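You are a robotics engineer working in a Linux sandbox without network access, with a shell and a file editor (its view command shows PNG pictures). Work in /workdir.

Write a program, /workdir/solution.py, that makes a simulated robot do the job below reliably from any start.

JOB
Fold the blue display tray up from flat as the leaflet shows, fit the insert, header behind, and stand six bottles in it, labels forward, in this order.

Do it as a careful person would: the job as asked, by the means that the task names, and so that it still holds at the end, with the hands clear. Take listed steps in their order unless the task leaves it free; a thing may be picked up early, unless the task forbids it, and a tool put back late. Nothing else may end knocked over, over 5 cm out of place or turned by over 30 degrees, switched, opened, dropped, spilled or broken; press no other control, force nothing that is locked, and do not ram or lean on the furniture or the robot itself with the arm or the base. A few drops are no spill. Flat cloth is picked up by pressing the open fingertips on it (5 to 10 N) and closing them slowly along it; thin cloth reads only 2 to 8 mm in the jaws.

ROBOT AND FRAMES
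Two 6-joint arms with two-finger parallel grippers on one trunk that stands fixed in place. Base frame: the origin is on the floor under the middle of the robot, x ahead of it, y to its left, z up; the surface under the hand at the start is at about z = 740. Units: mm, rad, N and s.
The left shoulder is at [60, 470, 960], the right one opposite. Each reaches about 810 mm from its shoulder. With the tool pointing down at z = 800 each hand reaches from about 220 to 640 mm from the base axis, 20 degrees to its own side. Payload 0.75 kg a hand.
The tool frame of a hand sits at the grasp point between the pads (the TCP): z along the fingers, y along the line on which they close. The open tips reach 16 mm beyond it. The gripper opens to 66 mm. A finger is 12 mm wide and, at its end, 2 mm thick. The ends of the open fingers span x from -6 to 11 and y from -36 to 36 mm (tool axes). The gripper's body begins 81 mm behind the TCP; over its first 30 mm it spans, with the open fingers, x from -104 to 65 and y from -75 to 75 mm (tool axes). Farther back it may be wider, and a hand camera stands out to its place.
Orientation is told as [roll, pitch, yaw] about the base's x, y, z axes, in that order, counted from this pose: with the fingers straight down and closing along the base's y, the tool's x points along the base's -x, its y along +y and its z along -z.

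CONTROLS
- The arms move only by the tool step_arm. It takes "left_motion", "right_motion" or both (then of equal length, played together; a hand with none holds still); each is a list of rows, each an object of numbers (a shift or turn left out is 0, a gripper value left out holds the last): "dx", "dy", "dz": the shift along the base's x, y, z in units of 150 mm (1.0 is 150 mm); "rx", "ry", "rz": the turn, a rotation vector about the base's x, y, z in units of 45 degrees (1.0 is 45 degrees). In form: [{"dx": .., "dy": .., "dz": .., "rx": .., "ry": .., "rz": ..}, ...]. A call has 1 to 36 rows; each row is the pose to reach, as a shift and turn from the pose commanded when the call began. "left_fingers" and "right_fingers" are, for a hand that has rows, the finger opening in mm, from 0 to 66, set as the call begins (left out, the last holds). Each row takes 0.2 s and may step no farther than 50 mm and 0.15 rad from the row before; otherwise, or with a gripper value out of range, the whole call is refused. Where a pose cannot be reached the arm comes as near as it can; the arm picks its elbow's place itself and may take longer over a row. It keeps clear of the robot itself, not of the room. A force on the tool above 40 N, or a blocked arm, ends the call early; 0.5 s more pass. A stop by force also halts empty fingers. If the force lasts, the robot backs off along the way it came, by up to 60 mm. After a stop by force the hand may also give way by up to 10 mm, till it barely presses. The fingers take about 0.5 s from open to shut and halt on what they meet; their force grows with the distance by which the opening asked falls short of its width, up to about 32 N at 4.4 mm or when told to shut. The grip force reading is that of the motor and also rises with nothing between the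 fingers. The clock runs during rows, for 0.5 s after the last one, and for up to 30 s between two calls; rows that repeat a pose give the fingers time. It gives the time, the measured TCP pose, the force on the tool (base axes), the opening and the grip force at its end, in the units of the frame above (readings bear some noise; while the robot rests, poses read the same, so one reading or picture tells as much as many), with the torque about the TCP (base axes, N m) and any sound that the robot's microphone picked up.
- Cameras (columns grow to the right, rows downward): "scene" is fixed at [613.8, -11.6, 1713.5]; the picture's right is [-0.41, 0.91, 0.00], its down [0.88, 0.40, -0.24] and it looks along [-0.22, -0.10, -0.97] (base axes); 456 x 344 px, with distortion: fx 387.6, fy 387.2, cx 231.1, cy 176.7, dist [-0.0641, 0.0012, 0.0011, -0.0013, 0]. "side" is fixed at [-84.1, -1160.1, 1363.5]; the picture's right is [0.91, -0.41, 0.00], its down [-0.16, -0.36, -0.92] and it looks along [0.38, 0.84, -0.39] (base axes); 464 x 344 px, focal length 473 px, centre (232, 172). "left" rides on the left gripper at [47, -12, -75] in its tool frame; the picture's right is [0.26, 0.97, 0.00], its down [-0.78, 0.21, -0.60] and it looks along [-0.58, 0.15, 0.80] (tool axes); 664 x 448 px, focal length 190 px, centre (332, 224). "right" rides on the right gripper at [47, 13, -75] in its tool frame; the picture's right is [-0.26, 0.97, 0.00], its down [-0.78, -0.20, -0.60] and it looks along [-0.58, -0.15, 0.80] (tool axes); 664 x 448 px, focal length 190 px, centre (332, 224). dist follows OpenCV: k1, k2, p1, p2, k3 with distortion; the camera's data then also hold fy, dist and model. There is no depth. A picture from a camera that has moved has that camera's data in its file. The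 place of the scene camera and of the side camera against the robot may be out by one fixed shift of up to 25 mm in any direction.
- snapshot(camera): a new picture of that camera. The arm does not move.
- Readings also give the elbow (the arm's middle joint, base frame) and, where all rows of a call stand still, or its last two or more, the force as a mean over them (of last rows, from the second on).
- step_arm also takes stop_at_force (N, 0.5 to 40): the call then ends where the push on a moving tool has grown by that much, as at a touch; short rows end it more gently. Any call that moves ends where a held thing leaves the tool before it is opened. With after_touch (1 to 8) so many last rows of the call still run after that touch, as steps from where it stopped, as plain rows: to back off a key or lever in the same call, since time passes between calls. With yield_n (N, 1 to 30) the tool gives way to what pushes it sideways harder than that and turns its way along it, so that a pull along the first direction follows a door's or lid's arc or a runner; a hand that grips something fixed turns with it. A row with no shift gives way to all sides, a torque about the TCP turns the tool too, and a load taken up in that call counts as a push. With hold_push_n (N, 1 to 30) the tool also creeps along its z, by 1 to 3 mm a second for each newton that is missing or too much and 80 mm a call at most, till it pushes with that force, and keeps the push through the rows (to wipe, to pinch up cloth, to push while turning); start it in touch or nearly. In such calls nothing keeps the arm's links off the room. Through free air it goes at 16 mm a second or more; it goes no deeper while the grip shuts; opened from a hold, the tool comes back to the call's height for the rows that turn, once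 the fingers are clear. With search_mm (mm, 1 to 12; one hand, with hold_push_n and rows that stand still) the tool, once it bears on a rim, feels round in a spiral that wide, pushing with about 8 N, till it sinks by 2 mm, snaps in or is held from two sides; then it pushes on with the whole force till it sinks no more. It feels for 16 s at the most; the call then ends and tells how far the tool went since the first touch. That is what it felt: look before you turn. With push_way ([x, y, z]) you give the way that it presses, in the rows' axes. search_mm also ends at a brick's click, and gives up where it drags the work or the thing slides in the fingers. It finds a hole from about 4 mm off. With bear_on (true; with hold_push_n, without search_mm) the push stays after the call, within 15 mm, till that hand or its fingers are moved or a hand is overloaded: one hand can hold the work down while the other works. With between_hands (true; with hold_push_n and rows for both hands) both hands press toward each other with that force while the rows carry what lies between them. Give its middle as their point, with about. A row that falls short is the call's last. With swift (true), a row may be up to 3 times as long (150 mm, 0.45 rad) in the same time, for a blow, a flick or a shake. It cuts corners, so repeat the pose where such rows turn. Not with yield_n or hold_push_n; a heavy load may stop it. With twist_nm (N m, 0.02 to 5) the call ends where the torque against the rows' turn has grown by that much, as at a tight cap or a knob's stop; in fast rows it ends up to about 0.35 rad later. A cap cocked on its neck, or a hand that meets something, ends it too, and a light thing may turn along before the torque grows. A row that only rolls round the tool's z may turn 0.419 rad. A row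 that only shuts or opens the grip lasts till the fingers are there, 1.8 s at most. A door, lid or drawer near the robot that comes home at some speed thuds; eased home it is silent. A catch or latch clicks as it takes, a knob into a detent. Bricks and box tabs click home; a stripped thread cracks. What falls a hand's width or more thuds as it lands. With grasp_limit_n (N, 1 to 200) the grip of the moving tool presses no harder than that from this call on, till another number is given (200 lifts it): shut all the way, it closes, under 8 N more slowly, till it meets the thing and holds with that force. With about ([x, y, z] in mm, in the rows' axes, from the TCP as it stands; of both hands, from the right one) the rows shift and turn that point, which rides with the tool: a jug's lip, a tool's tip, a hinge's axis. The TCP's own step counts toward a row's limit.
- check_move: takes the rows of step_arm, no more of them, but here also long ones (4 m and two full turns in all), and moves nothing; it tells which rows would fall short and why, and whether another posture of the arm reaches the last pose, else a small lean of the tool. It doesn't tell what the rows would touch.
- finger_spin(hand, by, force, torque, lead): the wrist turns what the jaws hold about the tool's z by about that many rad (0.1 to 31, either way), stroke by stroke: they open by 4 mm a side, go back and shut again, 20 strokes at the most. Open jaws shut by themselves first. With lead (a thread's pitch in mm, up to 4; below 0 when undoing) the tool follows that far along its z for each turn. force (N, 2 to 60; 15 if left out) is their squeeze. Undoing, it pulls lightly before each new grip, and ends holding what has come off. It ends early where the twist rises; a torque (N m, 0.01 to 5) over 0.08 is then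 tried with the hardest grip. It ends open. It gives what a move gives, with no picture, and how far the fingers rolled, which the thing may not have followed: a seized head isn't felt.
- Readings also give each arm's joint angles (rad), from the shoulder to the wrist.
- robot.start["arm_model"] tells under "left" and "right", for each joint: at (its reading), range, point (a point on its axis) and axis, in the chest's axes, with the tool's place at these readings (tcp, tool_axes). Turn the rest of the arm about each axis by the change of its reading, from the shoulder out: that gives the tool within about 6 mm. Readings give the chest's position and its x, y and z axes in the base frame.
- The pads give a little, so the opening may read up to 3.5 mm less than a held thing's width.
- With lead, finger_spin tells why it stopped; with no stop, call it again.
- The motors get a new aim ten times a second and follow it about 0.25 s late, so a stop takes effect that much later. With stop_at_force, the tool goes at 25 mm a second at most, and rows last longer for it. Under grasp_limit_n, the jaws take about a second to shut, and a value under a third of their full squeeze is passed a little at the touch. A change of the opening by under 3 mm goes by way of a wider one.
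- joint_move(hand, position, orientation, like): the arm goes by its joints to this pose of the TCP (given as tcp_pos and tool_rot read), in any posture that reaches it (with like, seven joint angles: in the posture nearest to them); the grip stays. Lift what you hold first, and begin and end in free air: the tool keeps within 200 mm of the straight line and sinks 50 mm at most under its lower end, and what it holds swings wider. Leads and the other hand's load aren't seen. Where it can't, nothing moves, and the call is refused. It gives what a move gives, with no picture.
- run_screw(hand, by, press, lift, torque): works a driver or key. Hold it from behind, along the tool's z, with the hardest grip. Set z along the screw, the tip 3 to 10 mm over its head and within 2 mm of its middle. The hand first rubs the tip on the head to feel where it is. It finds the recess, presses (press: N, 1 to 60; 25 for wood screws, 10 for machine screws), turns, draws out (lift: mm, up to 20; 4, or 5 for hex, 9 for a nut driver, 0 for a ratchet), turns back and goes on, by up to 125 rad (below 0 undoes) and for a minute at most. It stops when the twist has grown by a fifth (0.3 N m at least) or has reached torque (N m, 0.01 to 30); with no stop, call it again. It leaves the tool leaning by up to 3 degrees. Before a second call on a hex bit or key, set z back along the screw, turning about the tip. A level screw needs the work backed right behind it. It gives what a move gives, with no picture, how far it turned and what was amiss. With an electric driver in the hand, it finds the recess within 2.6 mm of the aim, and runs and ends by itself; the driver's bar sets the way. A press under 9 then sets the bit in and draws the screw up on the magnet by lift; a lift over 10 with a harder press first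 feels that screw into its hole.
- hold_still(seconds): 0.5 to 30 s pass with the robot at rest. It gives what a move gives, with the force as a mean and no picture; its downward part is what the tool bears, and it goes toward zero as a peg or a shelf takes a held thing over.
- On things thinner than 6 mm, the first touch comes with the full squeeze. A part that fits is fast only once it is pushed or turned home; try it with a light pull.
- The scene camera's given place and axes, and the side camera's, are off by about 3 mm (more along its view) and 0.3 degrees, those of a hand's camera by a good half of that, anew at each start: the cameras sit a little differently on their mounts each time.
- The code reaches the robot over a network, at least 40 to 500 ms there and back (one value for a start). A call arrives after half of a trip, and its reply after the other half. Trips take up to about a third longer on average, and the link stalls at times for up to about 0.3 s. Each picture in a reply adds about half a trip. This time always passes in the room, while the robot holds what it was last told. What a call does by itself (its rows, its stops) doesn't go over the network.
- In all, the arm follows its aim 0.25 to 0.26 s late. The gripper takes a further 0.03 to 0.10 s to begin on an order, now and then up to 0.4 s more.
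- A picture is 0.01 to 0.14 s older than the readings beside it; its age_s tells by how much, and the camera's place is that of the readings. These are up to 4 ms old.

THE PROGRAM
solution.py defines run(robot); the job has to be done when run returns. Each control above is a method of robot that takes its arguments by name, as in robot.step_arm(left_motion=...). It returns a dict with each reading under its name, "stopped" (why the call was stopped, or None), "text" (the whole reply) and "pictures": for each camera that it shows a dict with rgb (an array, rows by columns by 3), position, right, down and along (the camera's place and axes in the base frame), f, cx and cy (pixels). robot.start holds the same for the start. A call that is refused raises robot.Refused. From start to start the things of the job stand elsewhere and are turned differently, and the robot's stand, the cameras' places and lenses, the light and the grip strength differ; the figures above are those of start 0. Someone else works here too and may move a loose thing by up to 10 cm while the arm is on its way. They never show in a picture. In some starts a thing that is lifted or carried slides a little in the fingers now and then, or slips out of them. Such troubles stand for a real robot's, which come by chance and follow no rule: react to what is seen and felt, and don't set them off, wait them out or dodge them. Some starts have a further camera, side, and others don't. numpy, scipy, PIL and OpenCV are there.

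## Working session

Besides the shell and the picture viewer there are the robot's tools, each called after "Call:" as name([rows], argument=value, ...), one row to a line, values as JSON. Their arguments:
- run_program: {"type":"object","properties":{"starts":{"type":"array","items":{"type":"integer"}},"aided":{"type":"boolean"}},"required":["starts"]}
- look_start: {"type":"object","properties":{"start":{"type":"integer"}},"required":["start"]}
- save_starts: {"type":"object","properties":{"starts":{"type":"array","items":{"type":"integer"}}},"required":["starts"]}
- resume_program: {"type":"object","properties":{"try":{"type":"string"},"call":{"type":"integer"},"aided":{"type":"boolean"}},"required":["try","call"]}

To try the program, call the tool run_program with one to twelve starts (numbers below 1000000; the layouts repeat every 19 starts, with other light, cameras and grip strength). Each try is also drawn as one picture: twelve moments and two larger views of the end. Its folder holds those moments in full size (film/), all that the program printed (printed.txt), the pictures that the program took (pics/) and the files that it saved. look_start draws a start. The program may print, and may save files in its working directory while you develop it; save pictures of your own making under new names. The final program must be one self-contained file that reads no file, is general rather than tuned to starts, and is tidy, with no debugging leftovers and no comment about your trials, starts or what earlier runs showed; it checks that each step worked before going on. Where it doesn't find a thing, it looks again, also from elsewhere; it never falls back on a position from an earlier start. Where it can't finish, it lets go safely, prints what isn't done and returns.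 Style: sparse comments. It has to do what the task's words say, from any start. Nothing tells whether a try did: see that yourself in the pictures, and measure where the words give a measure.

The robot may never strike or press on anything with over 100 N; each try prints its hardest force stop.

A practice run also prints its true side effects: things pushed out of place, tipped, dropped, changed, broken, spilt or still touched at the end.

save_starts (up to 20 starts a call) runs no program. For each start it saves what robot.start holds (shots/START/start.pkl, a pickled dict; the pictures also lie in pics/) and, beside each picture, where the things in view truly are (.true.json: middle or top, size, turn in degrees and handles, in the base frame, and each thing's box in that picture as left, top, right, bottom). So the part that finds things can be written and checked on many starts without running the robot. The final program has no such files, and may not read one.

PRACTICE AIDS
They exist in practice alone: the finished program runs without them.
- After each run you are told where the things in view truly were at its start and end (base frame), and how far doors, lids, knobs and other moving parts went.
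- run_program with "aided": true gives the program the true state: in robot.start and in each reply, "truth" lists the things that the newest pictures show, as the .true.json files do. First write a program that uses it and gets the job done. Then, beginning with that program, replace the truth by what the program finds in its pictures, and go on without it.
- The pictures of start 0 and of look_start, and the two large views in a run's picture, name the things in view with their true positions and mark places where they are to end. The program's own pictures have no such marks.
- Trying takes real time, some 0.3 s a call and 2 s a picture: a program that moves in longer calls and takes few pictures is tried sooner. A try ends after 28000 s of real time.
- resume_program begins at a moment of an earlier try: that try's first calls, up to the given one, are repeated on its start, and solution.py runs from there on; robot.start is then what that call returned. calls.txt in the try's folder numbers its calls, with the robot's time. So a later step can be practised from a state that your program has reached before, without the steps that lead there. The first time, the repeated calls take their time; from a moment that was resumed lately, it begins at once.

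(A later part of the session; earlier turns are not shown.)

```bash
cd /workdir; cat src/a_base.py src/b_cam.py src/c_hand.py
```

```text
import contextlib
import copy
import functools
import itertools

import numpy as np
import cv2
from scipy.ndimage import map_coordinates
from scipy.optimize import least_squares
from scipy.spatial.transform import Rotation

TABLE = 740.0
CARD = 1.6
UP = np.array([0.0, 0.0, 1.0])
DOWN = np.diag([-1.0, 1.0, -1.0])
rad = np.radians


class Failed(Exception):
    """A step did not work."""


class Slipped(Failed):
    """What the fingers touched has left them."""


def rx(a):
    c, s = np.cos(a), np.sin(a)
    return np.array([[1, 0, 0], [0, c, -s], [0, s, c]])


def ry(a):
    c, s = np.cos(a), np.sin(a)
    return np.array([[c, 0, s], [0, 1, 0], [-s, 0, c]])


def rz(a):
    c, s = np.cos(a), np.sin(a)
    return np.array([[c, -s, 0], [s, c, 0], [0, 0, 1]])


def expm(v):
    return cv2.Rodrigues(np.array(v, float))[0]


def logm(R):
    return Rotation.from_matrix(R).as_rotvec()


def vec(*v):
    return np.array(v, float)


def unit(v):
    return np.asarray(v, float) / np.linalg.norm(v)


def wrap(a):
    return (a + np.pi) % (2 * np.pi) - np.pi


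def heading(R):
    return np.arctan2(R[1, 0], R[0, 0])


def jacobian(f, x, steps):
    f0 = f(x)
    return f0, np.array([(f(x + d) - f0) / h for d, h in zip(np.diag(steps), steps)]).T


# ---------------------------------------------------------------- kinematics

SHOULDER = {"left": vec(60, 470, 960), "right": vec(60, -470, 960)}
UPPER, FORE, HAND = vec(60, 0, 300), 300.0, 199.8
Q_LOW = vec(-3.0, -1.75, 0.33, -2.95, -1.75, -2.95)
Q_HIGH = vec(3.0, 1.19, 3.0, 2.95, 2.12, 2.95)
TIP = vec(4.0, 0.0, 16.0)


def chain(side, q):
    """Elbow, wrist and tool rotation."""
    base = rz(q[0])
    elbow = SHOULDER[side] + base @ ry(q[1]) @ UPPER
    fore = base @ ry(q[1] + q[2])
    return elbow, elbow + fore[:, 2] * FORE, fore @ rz(q[3]) @ ry(q[4]) @ rz(q[5])


def forward(side, q):
    _, wrist, R = chain(side, q)
    return wrist + R[:, 2] * HAND, R


def inverse(side, p, R, near=None):
    w = p - R[:, 2] * HAND - SHOULDER[side]
    upper, bend = np.linalg.norm(UPPER), np.arctan2(UPPER[0], UPPER[2])
    e = np.arccos(np.clip((w @ w - upper ** 2 - FORE ** 2) / (2 * upper * FORE), -1, 1))
    q0 = np.arctan2(w[1], w[0])
    q1 = np.arctan2(np.hypot(w[0], w[1]), w[2]) - np.arctan2(FORE * np.sin(e), upper + FORE * np.cos(e)) - bend
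    M = (rz(q0) @ ry(q1 + e + bend)).T @ R
    q = vec(q0, q1, e + bend, np.arctan2(M[1, 2], M[0, 2]), np.arccos(np.clip(M[2, 2], -1, 1)),
            np.arctan2(M[2, 1], -M[2, 0]))
    if near is not None:
        other = vec(*q[:3], wrap(q[3] + np.pi), -q[4], wrap(q[5] + np.pi))
        if np.abs(other - near)[3:5].sum() < np.abs(q - near)[3:5].sum():
            return other
    return q


def in_range(q, margin=0.0):
    return bool(np.all(q > Q_LOW + margin) and np.all(q < Q_HIGH - margin))


def gravity(side, q):
    """Rough torques of the arm's own weight on shoulder, elbow, roll and pitch joints (N m)."""
    elbow, wrist, R = chain(side, q)
    across, fore = rz(q[0])[:, 1], (wrist - elbow) / FORE
    pitch = (rz(q[0]) @ ry(q[1] + q[2]) @ rz(q[3]))[:, 1]
    hand = wrist + R[:, 2] * 90
    arms = [0.4 * (elbow - SHOULDER[side]) + 0.9 * ((elbow + wrist) / 2 + hand - 2 * SHOULDER[side]),
            0.9 * ((wrist - elbow) / 2 + hand - elbow), 0.9 * (hand - wrist), 0.9 * (hand - wrist)]
    return vec(*[0.00981 * (a[0] * ax[1] - a[1] * ax[0]) for a, ax in zip(arms, (across, across, fore, pitch))])


# joint zeros, sag under the arm's weight, tool offset, base offset
CAL_SD = np.r_[[0.015] * 3, [0.05] * 3, [0.003, 0.004, 0.015, 0.015], [1.5] * 3, [0.02] * 3, [2.5] * 3, [0.004] * 3]


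def actual(side, q, cal):
    """Where the tool really is when the joints read q."""
    q = q + cal[:6]
    q[1:5] += cal[6:10] * gravity(side, q)
    p, R = forward(side, q)
    tilt = expm(cal[19:22])
    return SHOULDER[side] + tilt @ (p + R @ cal[10:13] - SHOULDER[side]) + cal[16:19], tilt @ R @ expm(cal[13:16])


# ---------------------------------------------------------------- cameras

def nominal_mount(side):
    s = 1 if side == "right" else -1
    u, _, v = np.linalg.svd(np.array([[-0.256 * s, 0.9667, 0], [-0.7755, -0.2055 * s, -0.597],
                                      [-0.5771, -0.1528 * s, 0.8023]]).T)
    return vec(47.2, 12.5 * s, -75), u @ v


def ramp(v, low, high):
    return np.clip((v - low) / (high - low), 0, 1)


def grid(xs, ys, step, z):
    x, y = np.meshgrid(np.arange(*xs, step), np.arange(*ys, step), indexing="ij")
    return np.stack([x, y, np.full(x.shape, z)], -1).astype(float)


def circle(radius, count, z=0.0):
    a = np.arange(count) * 2 * np.pi / count
    return np.c_[radius * np.cos(a), radius * np.sin(a), np.full(count, z)]


class View:
    """A picture with its camera's pose."""

    def __init__(self, pic, p=None, R=None):
        self.rgb = np.asarray(pic["rgb"])
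        self.f, self.c = vec(pic["f"], pic.get("fy", pic["f"])), vec(pic["cx"] - 0.5, pic["cy"] - 0.5)
        self.dist = pic.get("dist")
        self.p = np.array(pic["position"], float) if p is None else p
        self.R = np.column_stack([pic["right"], pic["down"], pic["along"]]) if R is None else R
        self.soft = cv2.GaussianBlur(self.rgb.astype(np.float32), (0, 0), 0.6)
        self.h, self.w = self.rgb.shape[:2]
        self.free = np.ones((self.h, self.w), np.float32)

    def project(self, X, p=None, R=None):
        Y = (X - (self.p if p is None else p)) @ (self.R if R is None else R)
        u = Y[..., :2] / np.maximum(Y[..., 2:], 1e-3)
        if self.dist is not None:
            r = np.minimum((u * u).sum(-1, keepdims=True), 2.0)
            u = u * (1 + r * (self.dist[0] + r * self.dist[1]))
        return u * self.f + self.c

    def rays(self, u):
        v = d = (np.asarray(u, float) - self.c) / self.f
        if self.dist is not None:
            for _ in range(4):
                r = (v * v).sum(-1, keepdims=True)
                v = d / (1 + r * (self.dist[0] + r * self.dist[1]))
        return np.concatenate([v, np.ones_like(v[..., :1])], -1) @ self.R.T

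    def on_plane(self, u, z):
        d = self.rays(u)
        return self.p + d * (z - self.p[2]) / np.minimum(d[..., 2:], -1e-6)

    def sample(self, image, u, order=1):
        u = np.clip(u, -10, 5000)
        if image.ndim == 3:
            return np.stack([self.sample(image[..., k], u, order) for k in range(image.shape[2])], -1)
        return map_coordinates(image, [u[..., 1], u[..., 0]], order=order, cval=0)

    def at(self, image, X):
        """The image's values at these points of the room; 0 where they are not in view."""
        u = np.round(self.project(X)).clip(-1, 5000).astype(int)
        seen = (u >= 0).all(-1) & (u < (self.w, self.h)).all(-1)
        return (image * self.free)[u[..., 1] * seen, u[..., 0] * seen] * seen

    def crop(self, X, margin):
        part, u = copy.copy(self), self.project(X)
        low = np.clip(u.min(0) - margin, 0, (self.w - 16, self.h - 16)).astype(int)
        high = np.clip(u.max(0) + margin, low + 16, (self.w, self.h)).astype(int)
        box = slice(low[1], high[1]), slice(low[0], high[0])
        part.rgb, part.soft, part.free, part.c = self.rgb[box], self.soft[box], self.free[box], self.c - low
        part.w, part.h, part.table = *(high - low), self.table
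        return part

    def table(self):
        """The colour of the bare table."""
        X = grid((280, 620), (-560, 520), 10, TABLE).reshape(-1, 3)
        colours = np.stack([self.at(self.soft[..., k], X) for k in range(3)], 1)
        colours = colours[(colours[:, 0] > 90) & (colours[:, 2] < 1.5 * colours[:, 0])]
        return np.median(colours, 0) if len(colours) > 20 else vec(170, 180, 200)

    def blueness(self):
        return (self.soft[..., 2] - self.soft[..., 0]) / (self.soft[..., 2] + self.soft[..., 0] + 20)

    def warmth(self):
        return (self.table[2] - self.table[0]) / (self.table[2] + self.table[0] + 20) - self.blueness()

    def greenness(self):
        r, g, b = np.moveaxis(self.soft / self.table, -1, 0)
        return ramp((g - np.maximum(r, b)) / (g + 0.1), 0.05, 0.22)


def peak(score, strength):
    """Sub-sample place of each row's best score."""
    k = np.clip(score.argmax(1), 1, score.shape[1] - 2)
    i = np.arange(len(k))
    a, b, c = strength[i, k - 1], strength[i, k], strength[i, k + 1]
    return k + np.clip(0.5 * (a - c) / np.minimum(a - 2 * b + c, -1e-3), -1, 1)


def robust_fit(residual, x, steps, prior_sd, scale, sd=1.0, rounds=4):
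    """Gauss-Newton with Cauchy weights and a prior at zero; gives x, residuals, information."""
    for _ in range(rounds):
        r, J = jacobian(residual, x, steps)
        w = 1 / (1 + (r / scale) ** 2) / sd ** 2
        info = J.T @ (J * w[:, None])
        x = x - np.linalg.solve(info + np.diag(prior_sd ** -2.0), J.T @ (w * r) + x / prior_sd ** 2)
    return x, residual(x), info


def fit_mount(pic, side, width):
    """The camera's place on its hand, from the outline of the fingers in its picture."""
    p0, R0 = nominal_mount(side)
    view = View(pic, p0, R0)
    corners = np.array([[9.2, 0, 16.15], [-1.05, 0, 16.15], [-25.2, 6.3, -55], [21, 25, -42]])
    kind = np.repeat([0, 1, 2], [4, 20, 14])
    part = np.r_[np.linspace(0.25, 0.75, 4), np.linspace(0.05, 0.75, 20), np.linspace(0.04, 0.6, 14)]
    a, b = corners[[0, 1, 0]][kind], corners[[1, 2, 3]][kind]
    X, T = a + (b - a) * part[:, None] + [0, width / 2, 0], (b - a) * 0.01
    X, T = np.vstack([X, X * [1, -1, 1]]), np.vstack([T, T * [1, -1, 1]])
    outward = np.r_[np.where(kind == 2, 1, -1), np.where(kind == 2, -1, 1)]
    x = np.zeros(6)

    def seen(x, X):
        return view.project(X, p0 + x[:3], expm(x[3:]) @ R0)

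    for reach in (12, 7, 3, 2):
        u = seen(x, X)
        t = seen(x, X + T) - u
        n = np.c_[t[:, 1], -t[:, 0]] * (outward / np.linalg.norm(t, axis=1))[:, None]
        s = np.arange(-reach - 3, reach + 3.1, 0.25)
        v = view.sample(view.soft[..., 2], u[:, None] + n[:, None] * s[:, None])
        rise = v[:, 14:-10] - v[:, 10:-14]
        score = rise * (v[:, :-24] < 0.62 * v[:, 24:])
        ok = score.max(1) > 8
        goal = u + n * (0.25 * peak(score, rise) - reach)[:, None]
        x, _, _ = robust_fit(lambda x: ((seen(x, X) - goal) * n).sum(1)[ok], x, [0.01] * 3 + [1e-5] * 3,
                             vec(2, 2, 2.5, 0.003, 0.003, 0.003), reach / 4, 0.6)
    return p0 + x[:3], expm(x[3:]) @ R0


def finger_mask(view, mount, width):
    """1 where the hand's own fingers do not cover the picture."""
    free = np.ones((view.h, view.w), np.uint8)
    tip = [[9.2, 0, 16.2], [-1.1, 0, 16.2]]
    bars = (tip + [[-25.5, 6.3, -55], [-25.5, 27, -55], [-17, 6, -55], [0, 0, 0]],
            tip + [[21, 25, -42], [22, 4, -42], [15, 4, -45], [0, 0, 0]],
            [[x, y, z] for y in (4.5, 26) for x, z in ((21, -41), (26.5, -46), (28, -53), (25, -64), (14, -48), (14, -64))],
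            [[x, y, z] for y in (5, 26) for x, z in ((-26, -54), (25, -59), (25, -80), (-5, -80), (-26, -66))])
    for bar in bars:
        for s in (1, -1):
            u = view.project((np.array(bar) + [0, width / 2, 0]) * [1, s, 1], *mount)
            cv2.fillConvexPoly(free, cv2.convexHull(np.clip(u, -3000, 3000).astype(np.int32)), 0)
    return cv2.erode(free, np.ones((5, 5), np.uint8)).astype(np.float32)


# ---------------------------------------------------------------- hands

PLAY = vec(3.6, 11.3, 7.6, 2, 1.5, 4) * 1e-3
SAG = vec(2.4, 2.5, 14, 7) * 1e-3
GIVE = vec(4, 4, 4, 8, 4, 8) * 1e-3
HULL = np.array([(4, y, 16) for y in (-35, 35)] + [(x, y, -77) for x in (-24, 24) for y in (-77, 77)]
                + [(x, y, z) for x, z in ((66, -72), (-120, -97)) for y in (-26, 26)], float)


def pieces(a, b, step, turn):
    return int(np.ceil(max(1, np.linalg.norm(b[0] - a[0]) / step, np.linalg.norm(logm(b[1] @ a[1].T)) / turn)))


def between(a, b, n):
    spin = logm(b[1] @ a[1].T)
    return [(a[0] + (b[0] - a[0]) * k / n, expm(spin * k / n) @ a[1]) for k in range(1, n + 1)]


class Hand:
    """One arm. Poses are true poses; friction and sag in the joints are made up for."""

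    def __init__(self, robot, side):
        self.robot, self.side = robot, side
        self.sign = 1 if side == "right" else -1
        self.cal = np.zeros(len(CAL_SD))
        self.q = None
        self.read(robot.start)
        p, R = forward(side, self.q - np.r_[0, SAG * gravity(side, self.q), 0])
        self.command, self.goal = (p, DOWN if np.linalg.norm(logm(R @ DOWN.T)) < 0.04 else R), self.q.copy()
        self.way = np.zeros(6)
        self.push, self.contact, self.loading = np.zeros(3), TIP, False
        self.mount = fit_mount(robot.start["pictures"][side], side, self.width)

    def read(self, reply):
        side = self.side
        joints = np.array(reply[side + "_joint angles"])[[0, 1, 3, 4, 5, 6]] * [self.sign, 1, 1, self.sign, 1, self.sign]
        R = Rotation.from_euler("xyz", reply[side + "_tool_rot"]).as_matrix() @ DOWN
        self.q = inverse(side, np.array(reply[side + "_tcp_pos"]), R, joints)
        self.width, self.grip = reply[side + "_width"], reply[side + "_finger_force"]
        self.force = np.array(reply[side + "_ft_force"])

    def pose(self):
        return actual(self.side, self.q, self.cal)

    def aim(self):
        return actual(self.side, self.goal, self.cal)

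    def point(self, offset=TIP):
        p, R = self.pose()
        return p + R @ offset

    def joints(self, p, R, near=None):
        """The joint readings at which the tool is truly at this pose."""
        q = inverse(self.side, p, R, near)
        for _ in range(4):
            (pr, Rr), (pa, Ra) = forward(self.side, q), actual(self.side, q, self.cal)
            q = inverse(self.side, pr + p - pa, R @ Ra.T @ Rr, q)
        return q

    def room(self, *poses):
        """How far the joints stay from their limits, and elbow and wrist from being straight, in all these poses."""
        Q = np.array([self.joints(*pose) for pose in poses])
        straight = min((Q[:, 2].min() - Q_LOW[2]) / 3, Q[:, 4].min() - 0.2)
        return min((Q - Q_LOW).min(), (Q_HIGH - Q).min(), straight, 1.9 - abs(Q[:, 3]).max())

    def plan(self, poses, step=30.0, turn=0.12):
        """Joint goals along straight lines through the poses."""
        last, goals = self.aim(), [self.goal]
        for pose in poses:
            for p, R in between(last, pose, pieces(last, pose, step, turn)):
                goals.append(self.joints(p, R, goals[-1]))
                if not in_range(goals[-1], -0.03):
                    raise Failed(f"the {self.side} arm cannot reach {np.round(p)}")
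            last = pose
        return goals[1:]

    def route(self, p, R, clear=0.0, load=()):
        """Poses on a way up, across and down; across, no part of the hand or its load is lower than clear."""
        hull = np.vstack([HULL, *load])

        def raised(p, R):
            return p + UP * max(TABLE + clear - (p[2] + hull @ R[2]).min(), 0), R

        first, last = raised(*self.aim()), raised(p, R)
        q0, q1 = self.joints(*first, self.goal), self.joints(*last)
        w0, w1 = chain(self.side, q0)[1], chain(self.side, q1)[1]
        n, poses = int(max(abs(q1 - q0)[3:].max() / 0.3, np.linalg.norm(w1 - w0) / 90)) + 1, [first]
        for t in np.arange(1, n) / n:
            q = inverse(self.side, w0 + (w1 - w0) * t - UP * HAND, DOWN)
            q[3:] = (q0 + (q1 - q0) * t)[3:]
            poses.append(raised(*actual(self.side, q, self.cal)))
        return poses + [last, (p, R)]

    def torques(self, q):
        """What the joints must add (N m) for the hand to push with the force wanted."""
        def work(q):
            p, R = forward(self.side, q)
            return (p + R @ self.contact) @ self.push / 1000
        return jacobian(work, q, np.full(6, 1e-5))[1] if self.push.any() else np.zeros(6)

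    def bear(self, force=(0, 0, 0), contact=None):
        """From the next move on, this point of the hand pushes with that force."""
        self.push, self.contact = np.array(force, float), self.contact if contact is None else contact
        self.loading = self.push.any()

    def lead(self, q):
        """The command for a joint goal; each joint is led by its sag and by its friction's dead band."""
        torque = self.torques(q)
        if self.loading:
            loaded = np.minimum(abs(torque) / 0.5, 1)
            self.way = self.way * (1 - loaded) + np.sign(torque) * loaded
        else:
            self.way = np.clip(self.way + (q - self.goal) / 0.001, -1, 1)
        self.goal, self.loading = q, False
        led = q + self.way * PLAY + torque * GIVE
        led[1:5] -= SAG * gravity(self.side, q)
        return forward(self.side, np.clip(led, Q_LOW, Q_HIGH))

    def rows(self, commands):
        (p0, R0), self.command = self.command, commands[-1]
        values = [[*(p - p0) / 150, *logm(R @ R0.T) / (np.pi / 4)] for p, R in commands]
        return [dict(zip(("dx", "dy", "dz", "rx", "ry", "rz"), map(float, v))) for v in values]

    def learn(self, focus=TIP):
        """Takes what the hand, at rest in free air, still lacks of its goal as an error of the command."""
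        (p, R), (p1, R1) = self.aim(), self.pose()
        if np.linalg.norm(logm(R @ R1.T)) < 0.02:
            p1, R1 = p1 + (R1 - R) @ focus, R
        self.command = self.command[0] + p1 - p, R1 @ R.T @ self.command[1]
        self.goal = self.joints(p1, R1, self.goal)

    def resync(self, command=None):
        """Plans on from where the hand is; after a stop, that is its command too."""
        self.command, self.goal, self.way = command or forward(self.side, self.q), self.q.copy(), np.zeros(6)
        self.bear()

    def lag(self):
        """How far the fingertips stand above their goal."""
        p, R = self.aim()
        return (self.point() - p - R @ TIP)[2]

    def bearing(self, p):
        """The heading from the shoulder to a point."""
        return np.arctan2(*(p - SHOULDER[self.side])[1::-1])

    def glide(self, first, last, pivot):
        """The room and the poses of the best level way: the pivot goes straight, the hand turns about the upright."""
        a, b = (p + R @ pivot for p, R in (first, last))
        turn, ways = heading(last[1] @ first[1].T), []
        for spin in (turn, turn - 2 * np.pi * np.sign(turn + 1e-9)):
            turned = [(t, rz(spin * ramp(t, 0.15, 0.9)) @ first[1]) for t in np.linspace(0, 1, 5 + int(abs(spin) / 0.3))]
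            poses = [(a + (b - a) * t - R @ pivot, R) for t, R in turned[:-1]] + [last]
            jump = abs(np.diff([self.joints(*pose)[5] for pose in poses])).max()
            ways.append((self.room(*poses) - (jump > 2) - 0.001 * abs(spin), poses))
            if ways[0][0] > 0.05:
                break
        return max(ways, key=lambda way: way[0])

    def look(self):
        pic = self.robot.snapshot(camera=self.side)["pictures"][self.side]
        view = View(pic, *self.camera(self.q, self.cal))
        view.hand, view.q, view.free = self, self.q.copy(), finger_mask(view, self.mount, self.width)
        return view

    def camera(self, q, cal):
        p, R = actual(self.side, q, cal)
        return p + R @ self.mount[0], R @ self.mount[1]
```

```bash
cd /workdir; cat src/d2_model.py src/d3_things.py src/d_tray.py src/e_rig.py
```

```text
# ---------------------------------------------------------------- the tray as a hinged model

WALL, END = 58.45, 90.7
WALL_HEIGHT = 47.55
EAR, TOP, INNER, END_EDGE = 88.6, 138.0, 142.8, 189.1
ENDS = {1: "right", -1: "left"}
SIDES = {1: "back", -1: "front"}


def tray_panels():
    """Each panel's flat outline, which of its edges are cut, and its creases (name, point, axis) down to the floor."""
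    panels = [([(END, WALL), (-END, WALL), (-END, -WALL), (END, -WALL)], "0000", (1, 1), [])]
    for s, side in SIDES.items():
        wall = [(side, (0, WALL * s), (s, 0, 0))]
        panels.append(([(89.4, WALL), (89.4, 106), (-89.4, 106), (-89.4, WALL)], "0100", (1, s), wall))
        for e, end in ENDS.items():
            outline = [(EAR, 61.1), (139.5, 61.1), (143.5, 65.2), (143.5, 88.5), (118.3, 102.55), (EAR, 104.5)]
            panels.append((outline, "111110", (e, s), [(f"{end} {side} ear", (EAR * e, 0), (0, -e, 0))] + wall))
    for e, end in ENDS.items():
        outer, top, inner = ((f"{end} {name}", (x * e, 0), (0, -e, 0)) for name, x in (("outer", END), ("top", TOP), ("inner", INNER)))
        panels += [([(END, -59.7), (TOP, -59.7), (TOP, 59.7), (END, 59.7)], "1010", (e, 1), [outer]),
                   ([(TOP, -57), (INNER, -57), (INNER, 57), (TOP, 57)], "1010", (e, 1), [top, outer]),
                   ([(INNER, -56.7), (END_EDGE, -53.6), (END_EDGE, 53.6), (INNER, 56.7)], "1110", (e, 1), [inner, top, outer])]
        panels += [([(END_EDGE, 21), (191, 21.5), (191, 41.5), (END_EDGE, 42)], "1110", (e, s), [inner, top, outer]) for s in SIDES]
    return [(np.c_[np.array(o) * flip, np.full(len(o), CARD / 2)], cut, creases) for o, cut, flip, creases in panels]


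PANELS = tray_panels()
SLOTS = [np.array([(85, 19, CARD), (88.4, 19, CARD), (88.4, 43.6, CARD), (85, 43.6, CARD)]) * (e, s, 1) for e in ENDS for s in SIDES]
CREASES = sorted({c[0] for panel in PANELS for c in panel[2]})


class Frame:
    """A place and heading on the table."""

    def __init__(self, x, y, yaw):
        self.origin, self.yaw, self.R = vec(x, y, TABLE), yaw, rz(yaw)

    def at(self, *point):
        return self.origin + self.R @ vec(*point)

    def local(self, p):
        return (p - self.origin) @ self.R


def frame(state):
    return Frame(state["x"], state["y"], state["yaw"])


def flat_tray(x, y, yaw):
    return dict(x=x, y=y, yaw=yaw, **dict.fromkeys(CREASES, 0.0))


def tray_faces(state, eye):
    """Polygons in the base frame that face the eye, in drawing order, each with 1 for blue or 0 for bare."""
    place = frame(state)
    eye, faces, edges = place.local(eye), [], []
    shut = tuple(end for end in ENDS.values() if state[f"{end} outer"] > 0.5)
    for P, cut, creases in PANELS:
        normal = UP
        if creases and creases[0][0].startswith(shut):
            cut = ""
        for name, point, axis in creases:
            R, point = expm(vec(*axis) * state[name]), vec(*point, CARD / 2)
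            P, normal = (P - point) @ R.T + point, R @ normal
        half = normal * np.sign((eye - P[0]) @ normal) * CARD / 2
        faces.append((P + half, 1))
        if not creases and state["front"] < 1:
            faces += [(slot, 0) for slot in SLOTS]
        for a, b, is_cut in zip(P, np.roll(P, -1, 0), cut):
            out = a - P.mean(0)
            if is_cut == "1" and (out - (b - a) * (out @ (b - a)) / ((b - a) @ (b - a))) @ (eye - a) > 0:
                edges.append((np.array([a + half, b + half, b - half, a - half]), 0))
    return [(P @ place.R.T + place.origin, value) for P, value in faces + edges]


def draw(view, polygons, scale):
    """Paints convex polygons as the view would see them, at a fraction of its size."""
    fine = 3 * scale
    image = np.zeros((int(view.h * scale) * 3, int(view.w * scale) * 3), np.uint8)
    for P, value in polygons:
        depth = (P - view.p) @ view.R[:, 2] - 15
        if depth.max() <= 0:
            continue
        if depth.min() < 0:
            kept = []
            for a, b, da, db in zip(P, np.roll(P, -1, 0), depth, np.roll(depth, -1)):
                kept += [a] * int(da >= 0) + [a + (b - a) * da / (da - db + 1e-12)] * int(da * db < 0)
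            P = np.array(kept)
        u = (view.project(P) + 0.5) * fine - 0.5
        cv2.fillConvexPoly(image, cv2.convexHull(np.round(u * 16).astype(np.int32)), int(255 * value), cv2.LINE_8, 4)
    return cv2.resize(image, None, fx=1 / 3, fy=1 / 3, interpolation=cv2.INTER_AREA).astype(np.float32) / 255


def shrink(image, scale):
    h, w = image.shape[:2]
    k = round(1 / scale)
    return cv2.resize(image[:h // k * k, :w // k * k], (w // k, h // k), interpolation=cv2.INTER_AREA)


def disc(radius):
    return cv2.getStructuringElement(cv2.MORPH_ELLIPSE, (2 * radius + 1, 2 * radius + 1))


def blue_card(view):
    """How much of each pixel is blue card, and whether the pixel tells anything."""
    blue, bright = view.blueness(), view.soft[..., 2]
    solid = cv2.morphologyEx(((blue > 0.24) & (bright > 60) & (view.free > 0)).astype(np.uint8), cv2.MORPH_OPEN, disc(2))
    count, labels, stats, _ = cv2.connectedComponentsWithStats(cv2.dilate(solid, disc(4)))
    if count < 2:
        raise Failed("no blue card in view")
    near = labels == 1 + stats[1:, 4].argmax()
    high = np.median(blue[near & (solid > 0)])
    low = np.median(blue[(blue < 0.2) & (bright > 90)])
    share = np.clip(0.5 + (blue - low - 0.42 * (high - low)) / (0.7 * (high - low)), 0, 1)
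    dark = (bright < 0.62 * np.median(bright[near & (solid > 0)])) & (share < 0.7)
    dark = cv2.dilate(cv2.morphologyEx(dark.astype(np.uint8), cv2.MORPH_OPEN, disc(2)), disc(3))
    return share * near, view.free * (1 - dark) * (near | (share < 0.5))


class Match:
    """Fits named values of a model so that its drawing agrees with what the views show."""

    def __init__(self, views, shown, faces):
        self.views, self.faces = views, faces
        self.shown = [shown(view) for view in views]
        self.small = {}

    def residual(self, state, scale):
        if scale not in self.small:
            self.small[scale] = [(shrink(a.astype(np.float32), scale), shrink(b.astype(np.float32), scale) ** 4) for a, b in self.shown]
        return np.concatenate([cv2.GaussianBlur((draw(view, self.faces(state, view.p), scale) - seen) * weight, (0, 0), 0.8).ravel()
                               for view, (seen, weight) in zip(self.views, self.small[scale])])

    def cost(self, state, scale):
        r = self.residual(state, scale)
        return float(r @ r) / scale ** 2

    def scan(self, state, name, values, scale=0.5):
        return min((dict(state, **{name: v}) for v in values), key=lambda s: self.cost(s, scale))

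    def refine(self, state, names, scales=(0.125, 0.25, 0.5, 1), rounds=5):
        units = vec(*[1 if name in ("x", "y", "z") else 0.008 if name == "yaw" else 0.02 for name in names])
        for scale in scales:
            steps = units * 0.3 / scale

            def moved(d):
                return dict(state, **{name: state[name] + v for name, v in zip(names, d * steps)})

            for _ in range(rounds):
                r = self.residual(state, scale)
                J = np.array([self.residual(moved(d), scale) - r for d in np.eye(len(names))])
                used = abs(J).sum(0) > 0
                J = J[:, used]
                d = -np.linalg.solve(J @ J.T + np.eye(len(names)) * 0.05, J @ r[used])
                tries = [(float(r @ r) / scale ** 2, 0)] + [(self.cost(moved(d * k), scale), k) for k in (1, 2.5)]
                if min(tries)[1] == 2.5:
                    tries.append((self.cost(moved(d * 7), scale), 7))
                d = d * min(tries)[1]
                state = moved(d)
                if abs(d).max() < 0.3:
                    break
        return state

    def misfit(self, state):
        """Area that disagrees, as a share of the model's area in view."""
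        area = sum((draw(view, self.faces(state, view.p), 0.5) * shrink(weight.astype(np.float32), 0.5)).sum()
                   for view, (_, weight) in zip(self.views, self.shown))
        return self.cost(state, 0.5) / (4 * area + 1)


# ---------------------------------------------------------------- bottles

TALL, RADIUS = 96.0, 17.5
BOTTLE = [([(14.5, 0), (17, 2), (17.5, 9)], 1), ([(17.6, 9), (17.6, 68.3)], 0),
          ([(17.5, 68.3), (17, 72), (15, 75.5), (11.8, 78)], 1), ([(11.6, 78), (11.6, 82)], 1), ([(14, 82), (14, 95), (13, 96)], 0)]
BOTTLE = [(np.vstack([circle(r, 28, z - TALL / 2) for r, z in rings]), value) for rings, value in BOTTLE]


def standing(x, y, floor=0.0):
    return dict(x=x, y=y, z=TABLE + floor + TALL / 2, yaw=0.0, tilt=0.0)


def middle(bottle):
    return vec(bottle["x"], bottle["y"], bottle["z"])


def axes(bottle):
    return rz(bottle["yaw"]) @ ry(bottle["tilt"])


def bottle_faces(bottle, eye):
    """Hulls in drawing order, each with 1 for dark glass."""
    p, R = middle(bottle), axes(bottle)
    level = (eye - p) @ R[:, 2]
    parts = sorted(BOTTLE, key=lambda part: -abs(np.clip(level, part[0][0, 2], part[0][-1, 2]) - level))
    return [(P @ R.T + p, value) for P, value in parts]


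def glass(view):
    return ramp(view.soft[..., 2] / view.table[2], 0.72, 0.25) * ramp(view.blueness(), 0.32, 0.2)


def bottle_score(view, X, axis):
    """How much the view looks like a bottle with its middle at each of the points X."""
    facing = view.p - X
    facing -= (facing @ axis)[..., None] * axis
    facing /= np.linalg.norm(facing, axis=-1, keepdims=True) + 1e-9
    beside = np.cross(axis, facing)

    def on(image, *spots):
        return np.array([view.at(image, X + axis * (z - TALL / 2) + r * (np.cos(a) * facing + np.sin(a) * beside))
                         for r, a, z in spots])

    dark, cream = glass(view), ramp(view.warmth(), 0.02, 0.07) * ramp(view.soft[..., 0] / view.table[0], 0.5, 0.7)
    top = [(0, 0, 94)] + [(9, a, 94) for a in (0, 1.57, -1.57, 3.14)] if axis[2] > 0.5 else [(14, a, z) for a in (-0.7, 0, 0.7) for z in (86, 92)]
    shoulder = on(dark, *[(16.6, a, 72.5) for a in (-1.2, -0.8, -0.4, 0, 0.4, 0.8, 1.2)]).mean(0)
    label = on(dark, *[(17.5, a, z) for a in (-0.6, 0.6) for z in (20, 55)]).mean(0)
    around = on(dark, (25, 1.57, 75), (25, -1.57, 75)).mean(0)
    return (shoulder - on(dark, *top).mean(0) - 0.5 * around - 0.5 * label).clip(0) * on(cream, *top).mean(0)


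def spot_bottles(view, xs=(200, 700), ys=(-250, 580), floor=0.0, lying=False):
    """Scores and rough poses of what looks like bottles, the best first."""
    X = grid(xs, ys, 2.0 + lying, TABLE + floor + (RADIUS if lying else TALL / 2))
    ways = np.arange(0, 6.28, 0.2618) if lying else [0.0]
    scores = np.array([bottle_score(view, X, rz(a) @ vec(1, 0, 0) if lying else UP) for a in ways])
    score, found = cv2.GaussianBlur(scores.max(0), (0, 0), 0.8), []
    while score.max() > 0.12:
        k = np.unravel_index(score.argmax(), score.shape)
        found.append((score[k], dict(zip("xyz", X[k]), yaw=ways[scores[:, k[0], k[1]].argmax()], tilt=lying * np.pi / 2)))
        score[np.linalg.norm(X - X[k], axis=-1) < 30] = 0
    return found


def fit_bottle(view, bottle, names=("x", "y")):
    """The pose that best explains the dark glass in the view, and the misfit."""
    hull = np.vstack([P for P, _ in bottle_faces(bottle, view.p)])
    part = view.crop(hull, 24)
    for scales, reach in (((0.5,), 12), ((1,), 3)):
        hull = np.vstack([P for P, _ in bottle_faces(bottle, view.p)])
        near = cv2.dilate(draw(part, [(hull, 1)], 1), disc(reach))
        match = Match([part], lambda v: (glass(v), v.free * near), bottle_faces)
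        bottle = match.refine(bottle, names, scales, 8)
    return bottle, match.misfit(bottle)


def label_heading(view, bottle):
    """The way in which the label's green dot faces, if it is in view."""
    p, R = middle(bottle), axes(bottle)
    eye = (view.p - p) @ R
    span = np.arccos(min(RADIUS / np.hypot(*eye[:2]), 1)) - 0.1
    angles = np.arctan2(eye[1], eye[0]) + np.linspace(-span, span, 81)
    X = np.array([[(RADIUS * np.cos(a), RADIUS * np.sin(a), z - TALL / 2) for a in angles] for z in np.arange(24, 43.0)])
    r, g, b = np.moveaxis(view.soft / view.table, -1, 0)
    green = view.at(ramp((g - np.maximum(r, (r + b) / 2)) / (g + 0.1), 0.04, 0.12), X @ R.T + p).sum(0)
    if span < 0.3 or green.sum() * span * RADIUS / 40 < 10:
        return None
    a = green @ angles / green.sum()
    way = R @ vec(np.cos(a), np.sin(a), 0)
    return np.arctan2(way[1], way[0])


# ---------------------------------------------------------------- the insert

DECK, HEADER_Y, HEADER_TOP, HOLE = 20.0, 50.3, 125.0, 18.5
HOLES = np.array([(x, y, DECK) for y in (19.8, -28.3) for x in (54, 0, -54)])
SLAB = np.array([(x * a, y * b, z) for x, y in ((83, 50.5), (78, 55.5)) for a in (1, -1) for b in (1, -1) for z in (0, DECK)])
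HEADER = np.array([(x, HEADER_Y + y, z) for x in (75, -75) for y in (1, -1) for z in (DECK, HEADER_TOP)])


def spot_insert(view, xs=(220, 760), ys=(-760, -100), floor=0.0):
    """The score and rough pose of what looks most like the insert; on the tray's floor its header is behind."""
    step, pad = 3.0, 108
    xs, ys = (xs[0] - pad, xs[1] + pad), (ys[0] - pad, ys[1] + pad)

    def plane(image, z):
        return view.at(image, grid(xs, ys, step, TABLE + floor + z)).astype(np.float32)

    def mean(image, kernel):
        return cv2.filter2D(image, -1, kernel / kernel.sum())

    radius = np.hypot(*np.mgrid[-8:9, -8:9]) * step
    red, warm = plane(view.soft[..., 0], DECK), ramp(view.warmth(), 0.01, 0.05) * ramp(view.soft[..., 0] / view.table[0], 0.6, 0.8)
    rim = cv2.erode(cv2.blur(red, (2, 2)), ((radius > 21.5) & (radius < 24)).astype(np.uint8))
    hole = ramp(1 - mean(red, 1.0 * (radius < 16)) / (rim + 1), 0.0, 0.25) * (rim > 0.5 * view.table[0])
    if floor:
        hole = np.maximum(hole, bottle_score(view, grid(xs, ys, step, TABLE + floor + TALL / 2), UP).astype(np.float32))
    band = ramp(view.blueness(), 0.15, 0.3)
    cues = [(hole, HOLES, 1.0), (plane(warm, DECK), [(x, y) for x in (-77, -27, 27, 77) for y in (-50, -4, 44)], 0.2),
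            (plane(band, 111), [(x, HEADER_Y) for x in (-70, -25, 25, 70)], 0.25),
            (plane(view.greenness(), 63.5), [(0, HEADER_Y)], 1.5),
            (plane(warm, 115), [(x, HEADER_Y) for x in (-68, -25, 25, 68)], 0.25)]
    k, best = int(pad / step), (0.0, None)
    h, w = red.shape[0] - 2 * k, red.shape[1] - 2 * k
    for yaw in np.arange(*((-2.8, -0.3) if floor else (-np.pi, np.pi)), rad(4)):
        score = np.zeros((h, w), np.float32)
        for image, points, weight in cues:
            for i, j in np.round(np.array(points)[:, :2] @ rz(yaw)[:2, :2].T / step).astype(int) + k:
                score += weight * image[i:i + h, j:j + w]
        score = cv2.blur(score, (3, 3))
        if score.max() > best[0]:
            i, j = np.unravel_index(score.argmax(), score.shape)
            best = score.max(), (vec(xs[0] + pad + i * step, ys[0] + pad + j * step, TABLE + floor), rz(yaw))
    return best


def fit_insert(view, pose, slack=(20, 20, 0.01, 1e-4, 1e-4, 0.2), reaches=(7, 4, 2.5, 2), holes=range(6)):
    """Fits the rims of the holes; gives the pose and how many rims' worth of edge agrees."""
    p0, R0 = pose
    N = np.tile(circle(1, 32), (len(holes), 1))
    P, x = np.repeat(HOLES[list(holes)], 32, 0) + N * HOLE, np.zeros(6)

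    def seen(x, P):
        return view.project(P @ (R0 @ expm(x[3:])).T + p0 + R0 @ x[:3])

    eye = (view.p - p0) @ R0
    cross = P + (eye - P) * ((HEADER_Y - P[:, 1:2]) / (eye[1] - P[:, 1:2] + 1e-9))
    hidden = (eye[1] > HEADER_Y) & (abs(cross[:, 0]) < 80) & (cross[:, 2] < HEADER_TOP + 12)
    for reach in reaches:
        u = seen(x, P)
        t = seen(x, P + np.cross(UP, N) * 0.5) - u
        n = np.c_[t[:, 1], -t[:, 0]] / np.linalg.norm(t, axis=1)[:, None]
        n *= np.sign(((seen(x, P + N * 0.5) - u) * n).sum(1))[:, None]
        line = u[:, None] + n[:, None] * np.arange(-reach - 2, reach + 2.1, 0.5)[:, None]
        red, free = view.sample(view.soft[..., 0], line), view.sample(view.free, line)
        rise = red[:, 5:-3] - red[:, 3:-5]
        score = rise * (red[:, 8:] > 1.12 * red[:, :-8]) * (free[:, 8:] * free[:, :-8] > 0.9)
        ok = (score.max(1) > 4) & ~hidden
        if ok.sum() < 24:
            return pose, 0.0
        goal = u + n * (0.5 * peak(score, rise) - reach)[:, None]
        x, r, _ = robust_fit(lambda x: ((seen(x, P) - goal) * n).sum(1)[ok], x, [0.01] * 3 + [1e-5] * 3, vec(*slack), reach / 4)
    return (p0 + R0 @ x[:3], R0 @ expm(x[3:])), (abs(r) < 0.9).sum() / 32


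def refit_insert(view, pose, **options):
    """The fit from this pose, unless one from a hole aside is clearly better."""
    shifts = np.array([(0, 0, 0), (54, 0, 0), (-54, 0, 0), (0, 48, 0), (0, -48, 0)])
    fits = [fit_insert(view, (pose[0] + pose[1] @ d, pose[1]), **options) for d in shifts]
    return max(fits, key=lambda fit: fit[1] + 0.55 * (fit is fits[0]))


def header_shown(view, pose):
    """Whether the header's green dot is seen where this pose puts it."""
    return view.at(view.greenness(), pose[0] + (circle(9, 8) @ rx(np.pi / 2) + (0, HEADER_Y - 1, 63.5)) @ pose[1].T).mean() > 0.25


# ---------------------------------------------------------------- the flat blank

BLANK_EDGES = [((0, 106), (88, 106)), ((90, 104.4), (118.3, 102.55)), ((118.3, 102.55), (143.5, 88.5)),
               ((143.5, 88.5), (143.5, 65.2)), ((141, 56.7), (189.1, 53.6)), ((189.1, 53.6), (189.1, 43)),
               ((189.1, 20), (189.1, 0))]


def blank_outline(step=4.0):
    points, normals = [], []
    for a, b in np.array(BLANK_EDGES, float):
        t = unit(b - a)
        for s in np.arange(2, np.linalg.norm(b - a) - 1.5, step):
            for flip in ((1, 1), (1, -1), (-1, 1), (-1, -1)):
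                points.append([*(a + t * s) * flip, CARD])
                normals.append([*vec(-t[1], t[0]) * flip, 0])
    return np.array(points), np.array(normals)


def blue_edges(view, X, N, T, reach, p=None, R=None):
    """Where blue card ends near the points X, searching along N: pixels, their normals, which were found."""
    u = view.project(X, p, R)
    t = view.project(X + T * 0.5, p, R) - u
    n = np.c_[t[:, 1], -t[:, 0]] / (np.linalg.norm(t, axis=1)[:, None] + 1e-9)
    n *= np.sign(((view.project(X + N * 0.5, p, R) - u) * n).sum(1))[:, None]
    line = u[:, None] + n[:, None] * np.arange(-reach - 3, reach + 3.1, 0.5)[:, None]
    blue, red, free = (view.sample(i, line) for i in (view.blueness(), view.soft[..., 0], view.free))
    rise = red[:, 7:-5] - red[:, 5:-7]
    score = rise * ((blue[:, :-12] > 0.2) & (blue[:, 12:] < blue[:, :-12] - 0.12) & (red[:, 12:] > 60)
                    & (free[:, :-12] > 0.9) & (free[:, 12:] > 0.9))
    return u + n * (0.5 * peak(score, rise) - reach)[:, None], n, score.max(1) > 6


def sight_blank(view, pose, reaches=(30, 20, 12, 8, 5, 4, 3, 3)):
    """The camera's pose in the frame of the flat blank, with its information matrix and the share of edge found."""
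    X, N = blank_outline()
    T, spin = np.cross(N, UP), rz(pose[2])
    p, R = spin.T @ (view.p - [*pose[:2], TABLE]), spin.T @ view.R
    x = np.zeros(6)
    for reach in reaches:
        pc, Rc = p + x[:3], expm(x[3:]) @ R
        P = X - np.outer(((pc - X) * N).sum(1) > 0, [0, 0, 0.9])
        goal, n, ok = blue_edges(view, P, N, T, reach, pc, Rc)
        ok &= (P - pc) @ Rc[:, 2] > 20
        if ok.sum() < 30:
            return None
        x, r, info = robust_fit(lambda x: ((view.project(P[ok], p + x[:3], expm(x[3:]) @ R) - goal[ok]) * n[ok]).sum(1),
                                x, [0.01] * 3 + [1e-5] * 3, vec(25, 25, 25, 0.12, 0.12, 0.12), reach / 5, 1.0)
    shown = (view.sample(view.free, view.project(X, pc, Rc)) > 0.9) & ((X - pc) @ Rc[:, 2] > 20)
    return p + x[:3], expm(x[3:]) @ R, info, (abs(r) < 1).sum() / max(shown.sum(), 1)


def calibrate(hands, sightings, poses):
    """Both arms' errors, the blank's poses and the residuals that fit all sightings (view, index of the pose, result)."""
    n = len(CAL_SD)
    floor = np.diag(np.r_[[0.3] * 3, [0.0012] * 3] ** 2)
    weights = [np.linalg.cholesky(np.linalg.inv(np.linalg.inv(s[2] + np.eye(6) * 1e-4) + floor)).T for _, _, s in sightings]

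    def residual(x):
        out = [x[:2 * n] / np.tile(CAL_SD, 2), (x[2 * n:] - np.ravel(poses)) / 100]
        for (view, k, (ps, Rs, _, _)), W in zip(sightings, weights):
            i = hands.index(view.hand)
            p, R = view.hand.camera(view.q, x[i * n:i * n + n])
            pose = x[2 * n + 3 * k:]
            spin = rz(pose[2])
            out.append(W @ np.r_[spin.T @ (p - [*pose[:2], TABLE]) - ps, logm(spin.T @ R @ Rs.T)])
        return np.concatenate(out)

    x = np.r_[hands[0].cal, hands[1].cal, np.ravel(poses)]
    for _ in range(3):
        r, J = jacobian(residual, x, np.full(len(x), 1e-5))
        x = x - np.linalg.lstsq(J, r, rcond=None)[0]
    return (x[:n], x[n:2 * n]), list(x[2 * n:].reshape(-1, 3)), residual(x)[2 * n + 3 * len(poses):].reshape(-1, 6)


# ---------------------------------------------------------------- moving

def tool(yaw=0.0, lean=0.0, toward=None):
    """Fingers down and closing along yaw + 90 degrees, then leaned so that they point toward a heading."""
    toward = yaw if toward is None else toward
    return expm(lean * vec(np.sin(toward), -np.cos(toward), 0)) @ rz(yaw) @ DOWN


def tool_yaw(R):
    return np.arctan2(-R[0, 1], R[1, 1])


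def above(pose, height):
    return pose[0] + UP * height, pose[1]


class Rig:
    def __init__(self, robot):
        self.robot = robot
        self.left, self.right = self.hands = [Hand(robot, "left"), Hand(robot, "right")]
        self.clicks = 0

    def move(self, hand, *poses, fingers=None, step=30.0, turn=0.11, rest=1, learn=False, **options):
        """Moves a hand along straight lines through the poses."""
        goals, commands = hand.plan(poses, step, turn), [hand.command]
        for goal in goals + goals[-1:] * rest:
            command = hand.lead(goal)
            commands += between(commands[-1], command, pieces(commands[-1], command, 48, 0.14))
        if fingers is not None:
            options[hand.side + "_fingers"] = float(fingers)
        for first in range(1, len(commands), 36):
            try:
                reply = self.robot.step_arm(**{hand.side + "_motion": hand.rows(commands[first:first + 36])}, **options)
            except self.robot.Refused as refusal:
                hand.resync(commands[first - 1])
                raise Failed(str(refusal))
            self.clicks += str(reply.get("heard")).count("click")
            for each in self.hands:
                each.read(reply)
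                if reply["stopped"]:
                    each.resync()
            if reply["stopped"]:
                raise (Slipped if "left the tool" in reply["stopped"] else Failed)(reply["stopped"])
            if "out of reach" in reply["text"]:
                hand.resync(hand.command)
                raise Failed(f"the {hand.side} arm fell short")
        if learn:
            hand.learn()

    def travel(self, hand, p, R, clear=0.0, load=(), **options):
        self.move(hand, *hand.route(p, R, clear, load), step=42, turn=0.13, learn=True, **options)

    def place(self, hand, p, R, focus=TIP):
        """Goes to a pose in free air and corrects if it is well off it."""
        for tolerance in (2.2, 3.0, 0):
            self.move(hand, (p, R))
            hand.learn(focus)
            if np.linalg.norm(hand.point(focus) - p - R @ focus) < tolerance:
                break

    def home(self, hand):
        self.travel(hand, vec(250, -560 * hand.sign, TABLE + 230), DOWN, 150, fingers=66, grasp_limit_n=200)

    def aside(self, hand):
        self.travel(hand, vec(330, -300 * hand.sign, TABLE + 190), DOWN, 150)

    def gaze(self, hand, target, distance, yaw=None, lean=0.0, toward=0.0, clear=140.0):
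        """Takes a picture of a point; the hand leans outward as far as it needs to."""
        out = hand.bearing(target)
        yaw = out if yaw is None else yaw
        for more in np.arange(0, 1.1, 0.08):
            R = tool(0, more, out) @ DOWN @ tool(yaw, lean, toward)
            ray = R @ unit([-0.12, 0, 1])
            p = target - ray * distance - R @ hand.mount[0]
            p += ray * min((p[2] + HULL @ R[2]).min() - TABLE - clear, 0) / -ray[2]
            if hand.room((p, R)) > 0.06:
                self.travel(hand, p, R, clear, fingers=66, grasp_limit_n=200, rest=2)
                return hand.look()
        raise Failed(f"the {hand.side} hand cannot look at {np.round(target)}")

    def scene(self):
        return View(self.robot.snapshot(camera="scene")["pictures"]["scene"])
```

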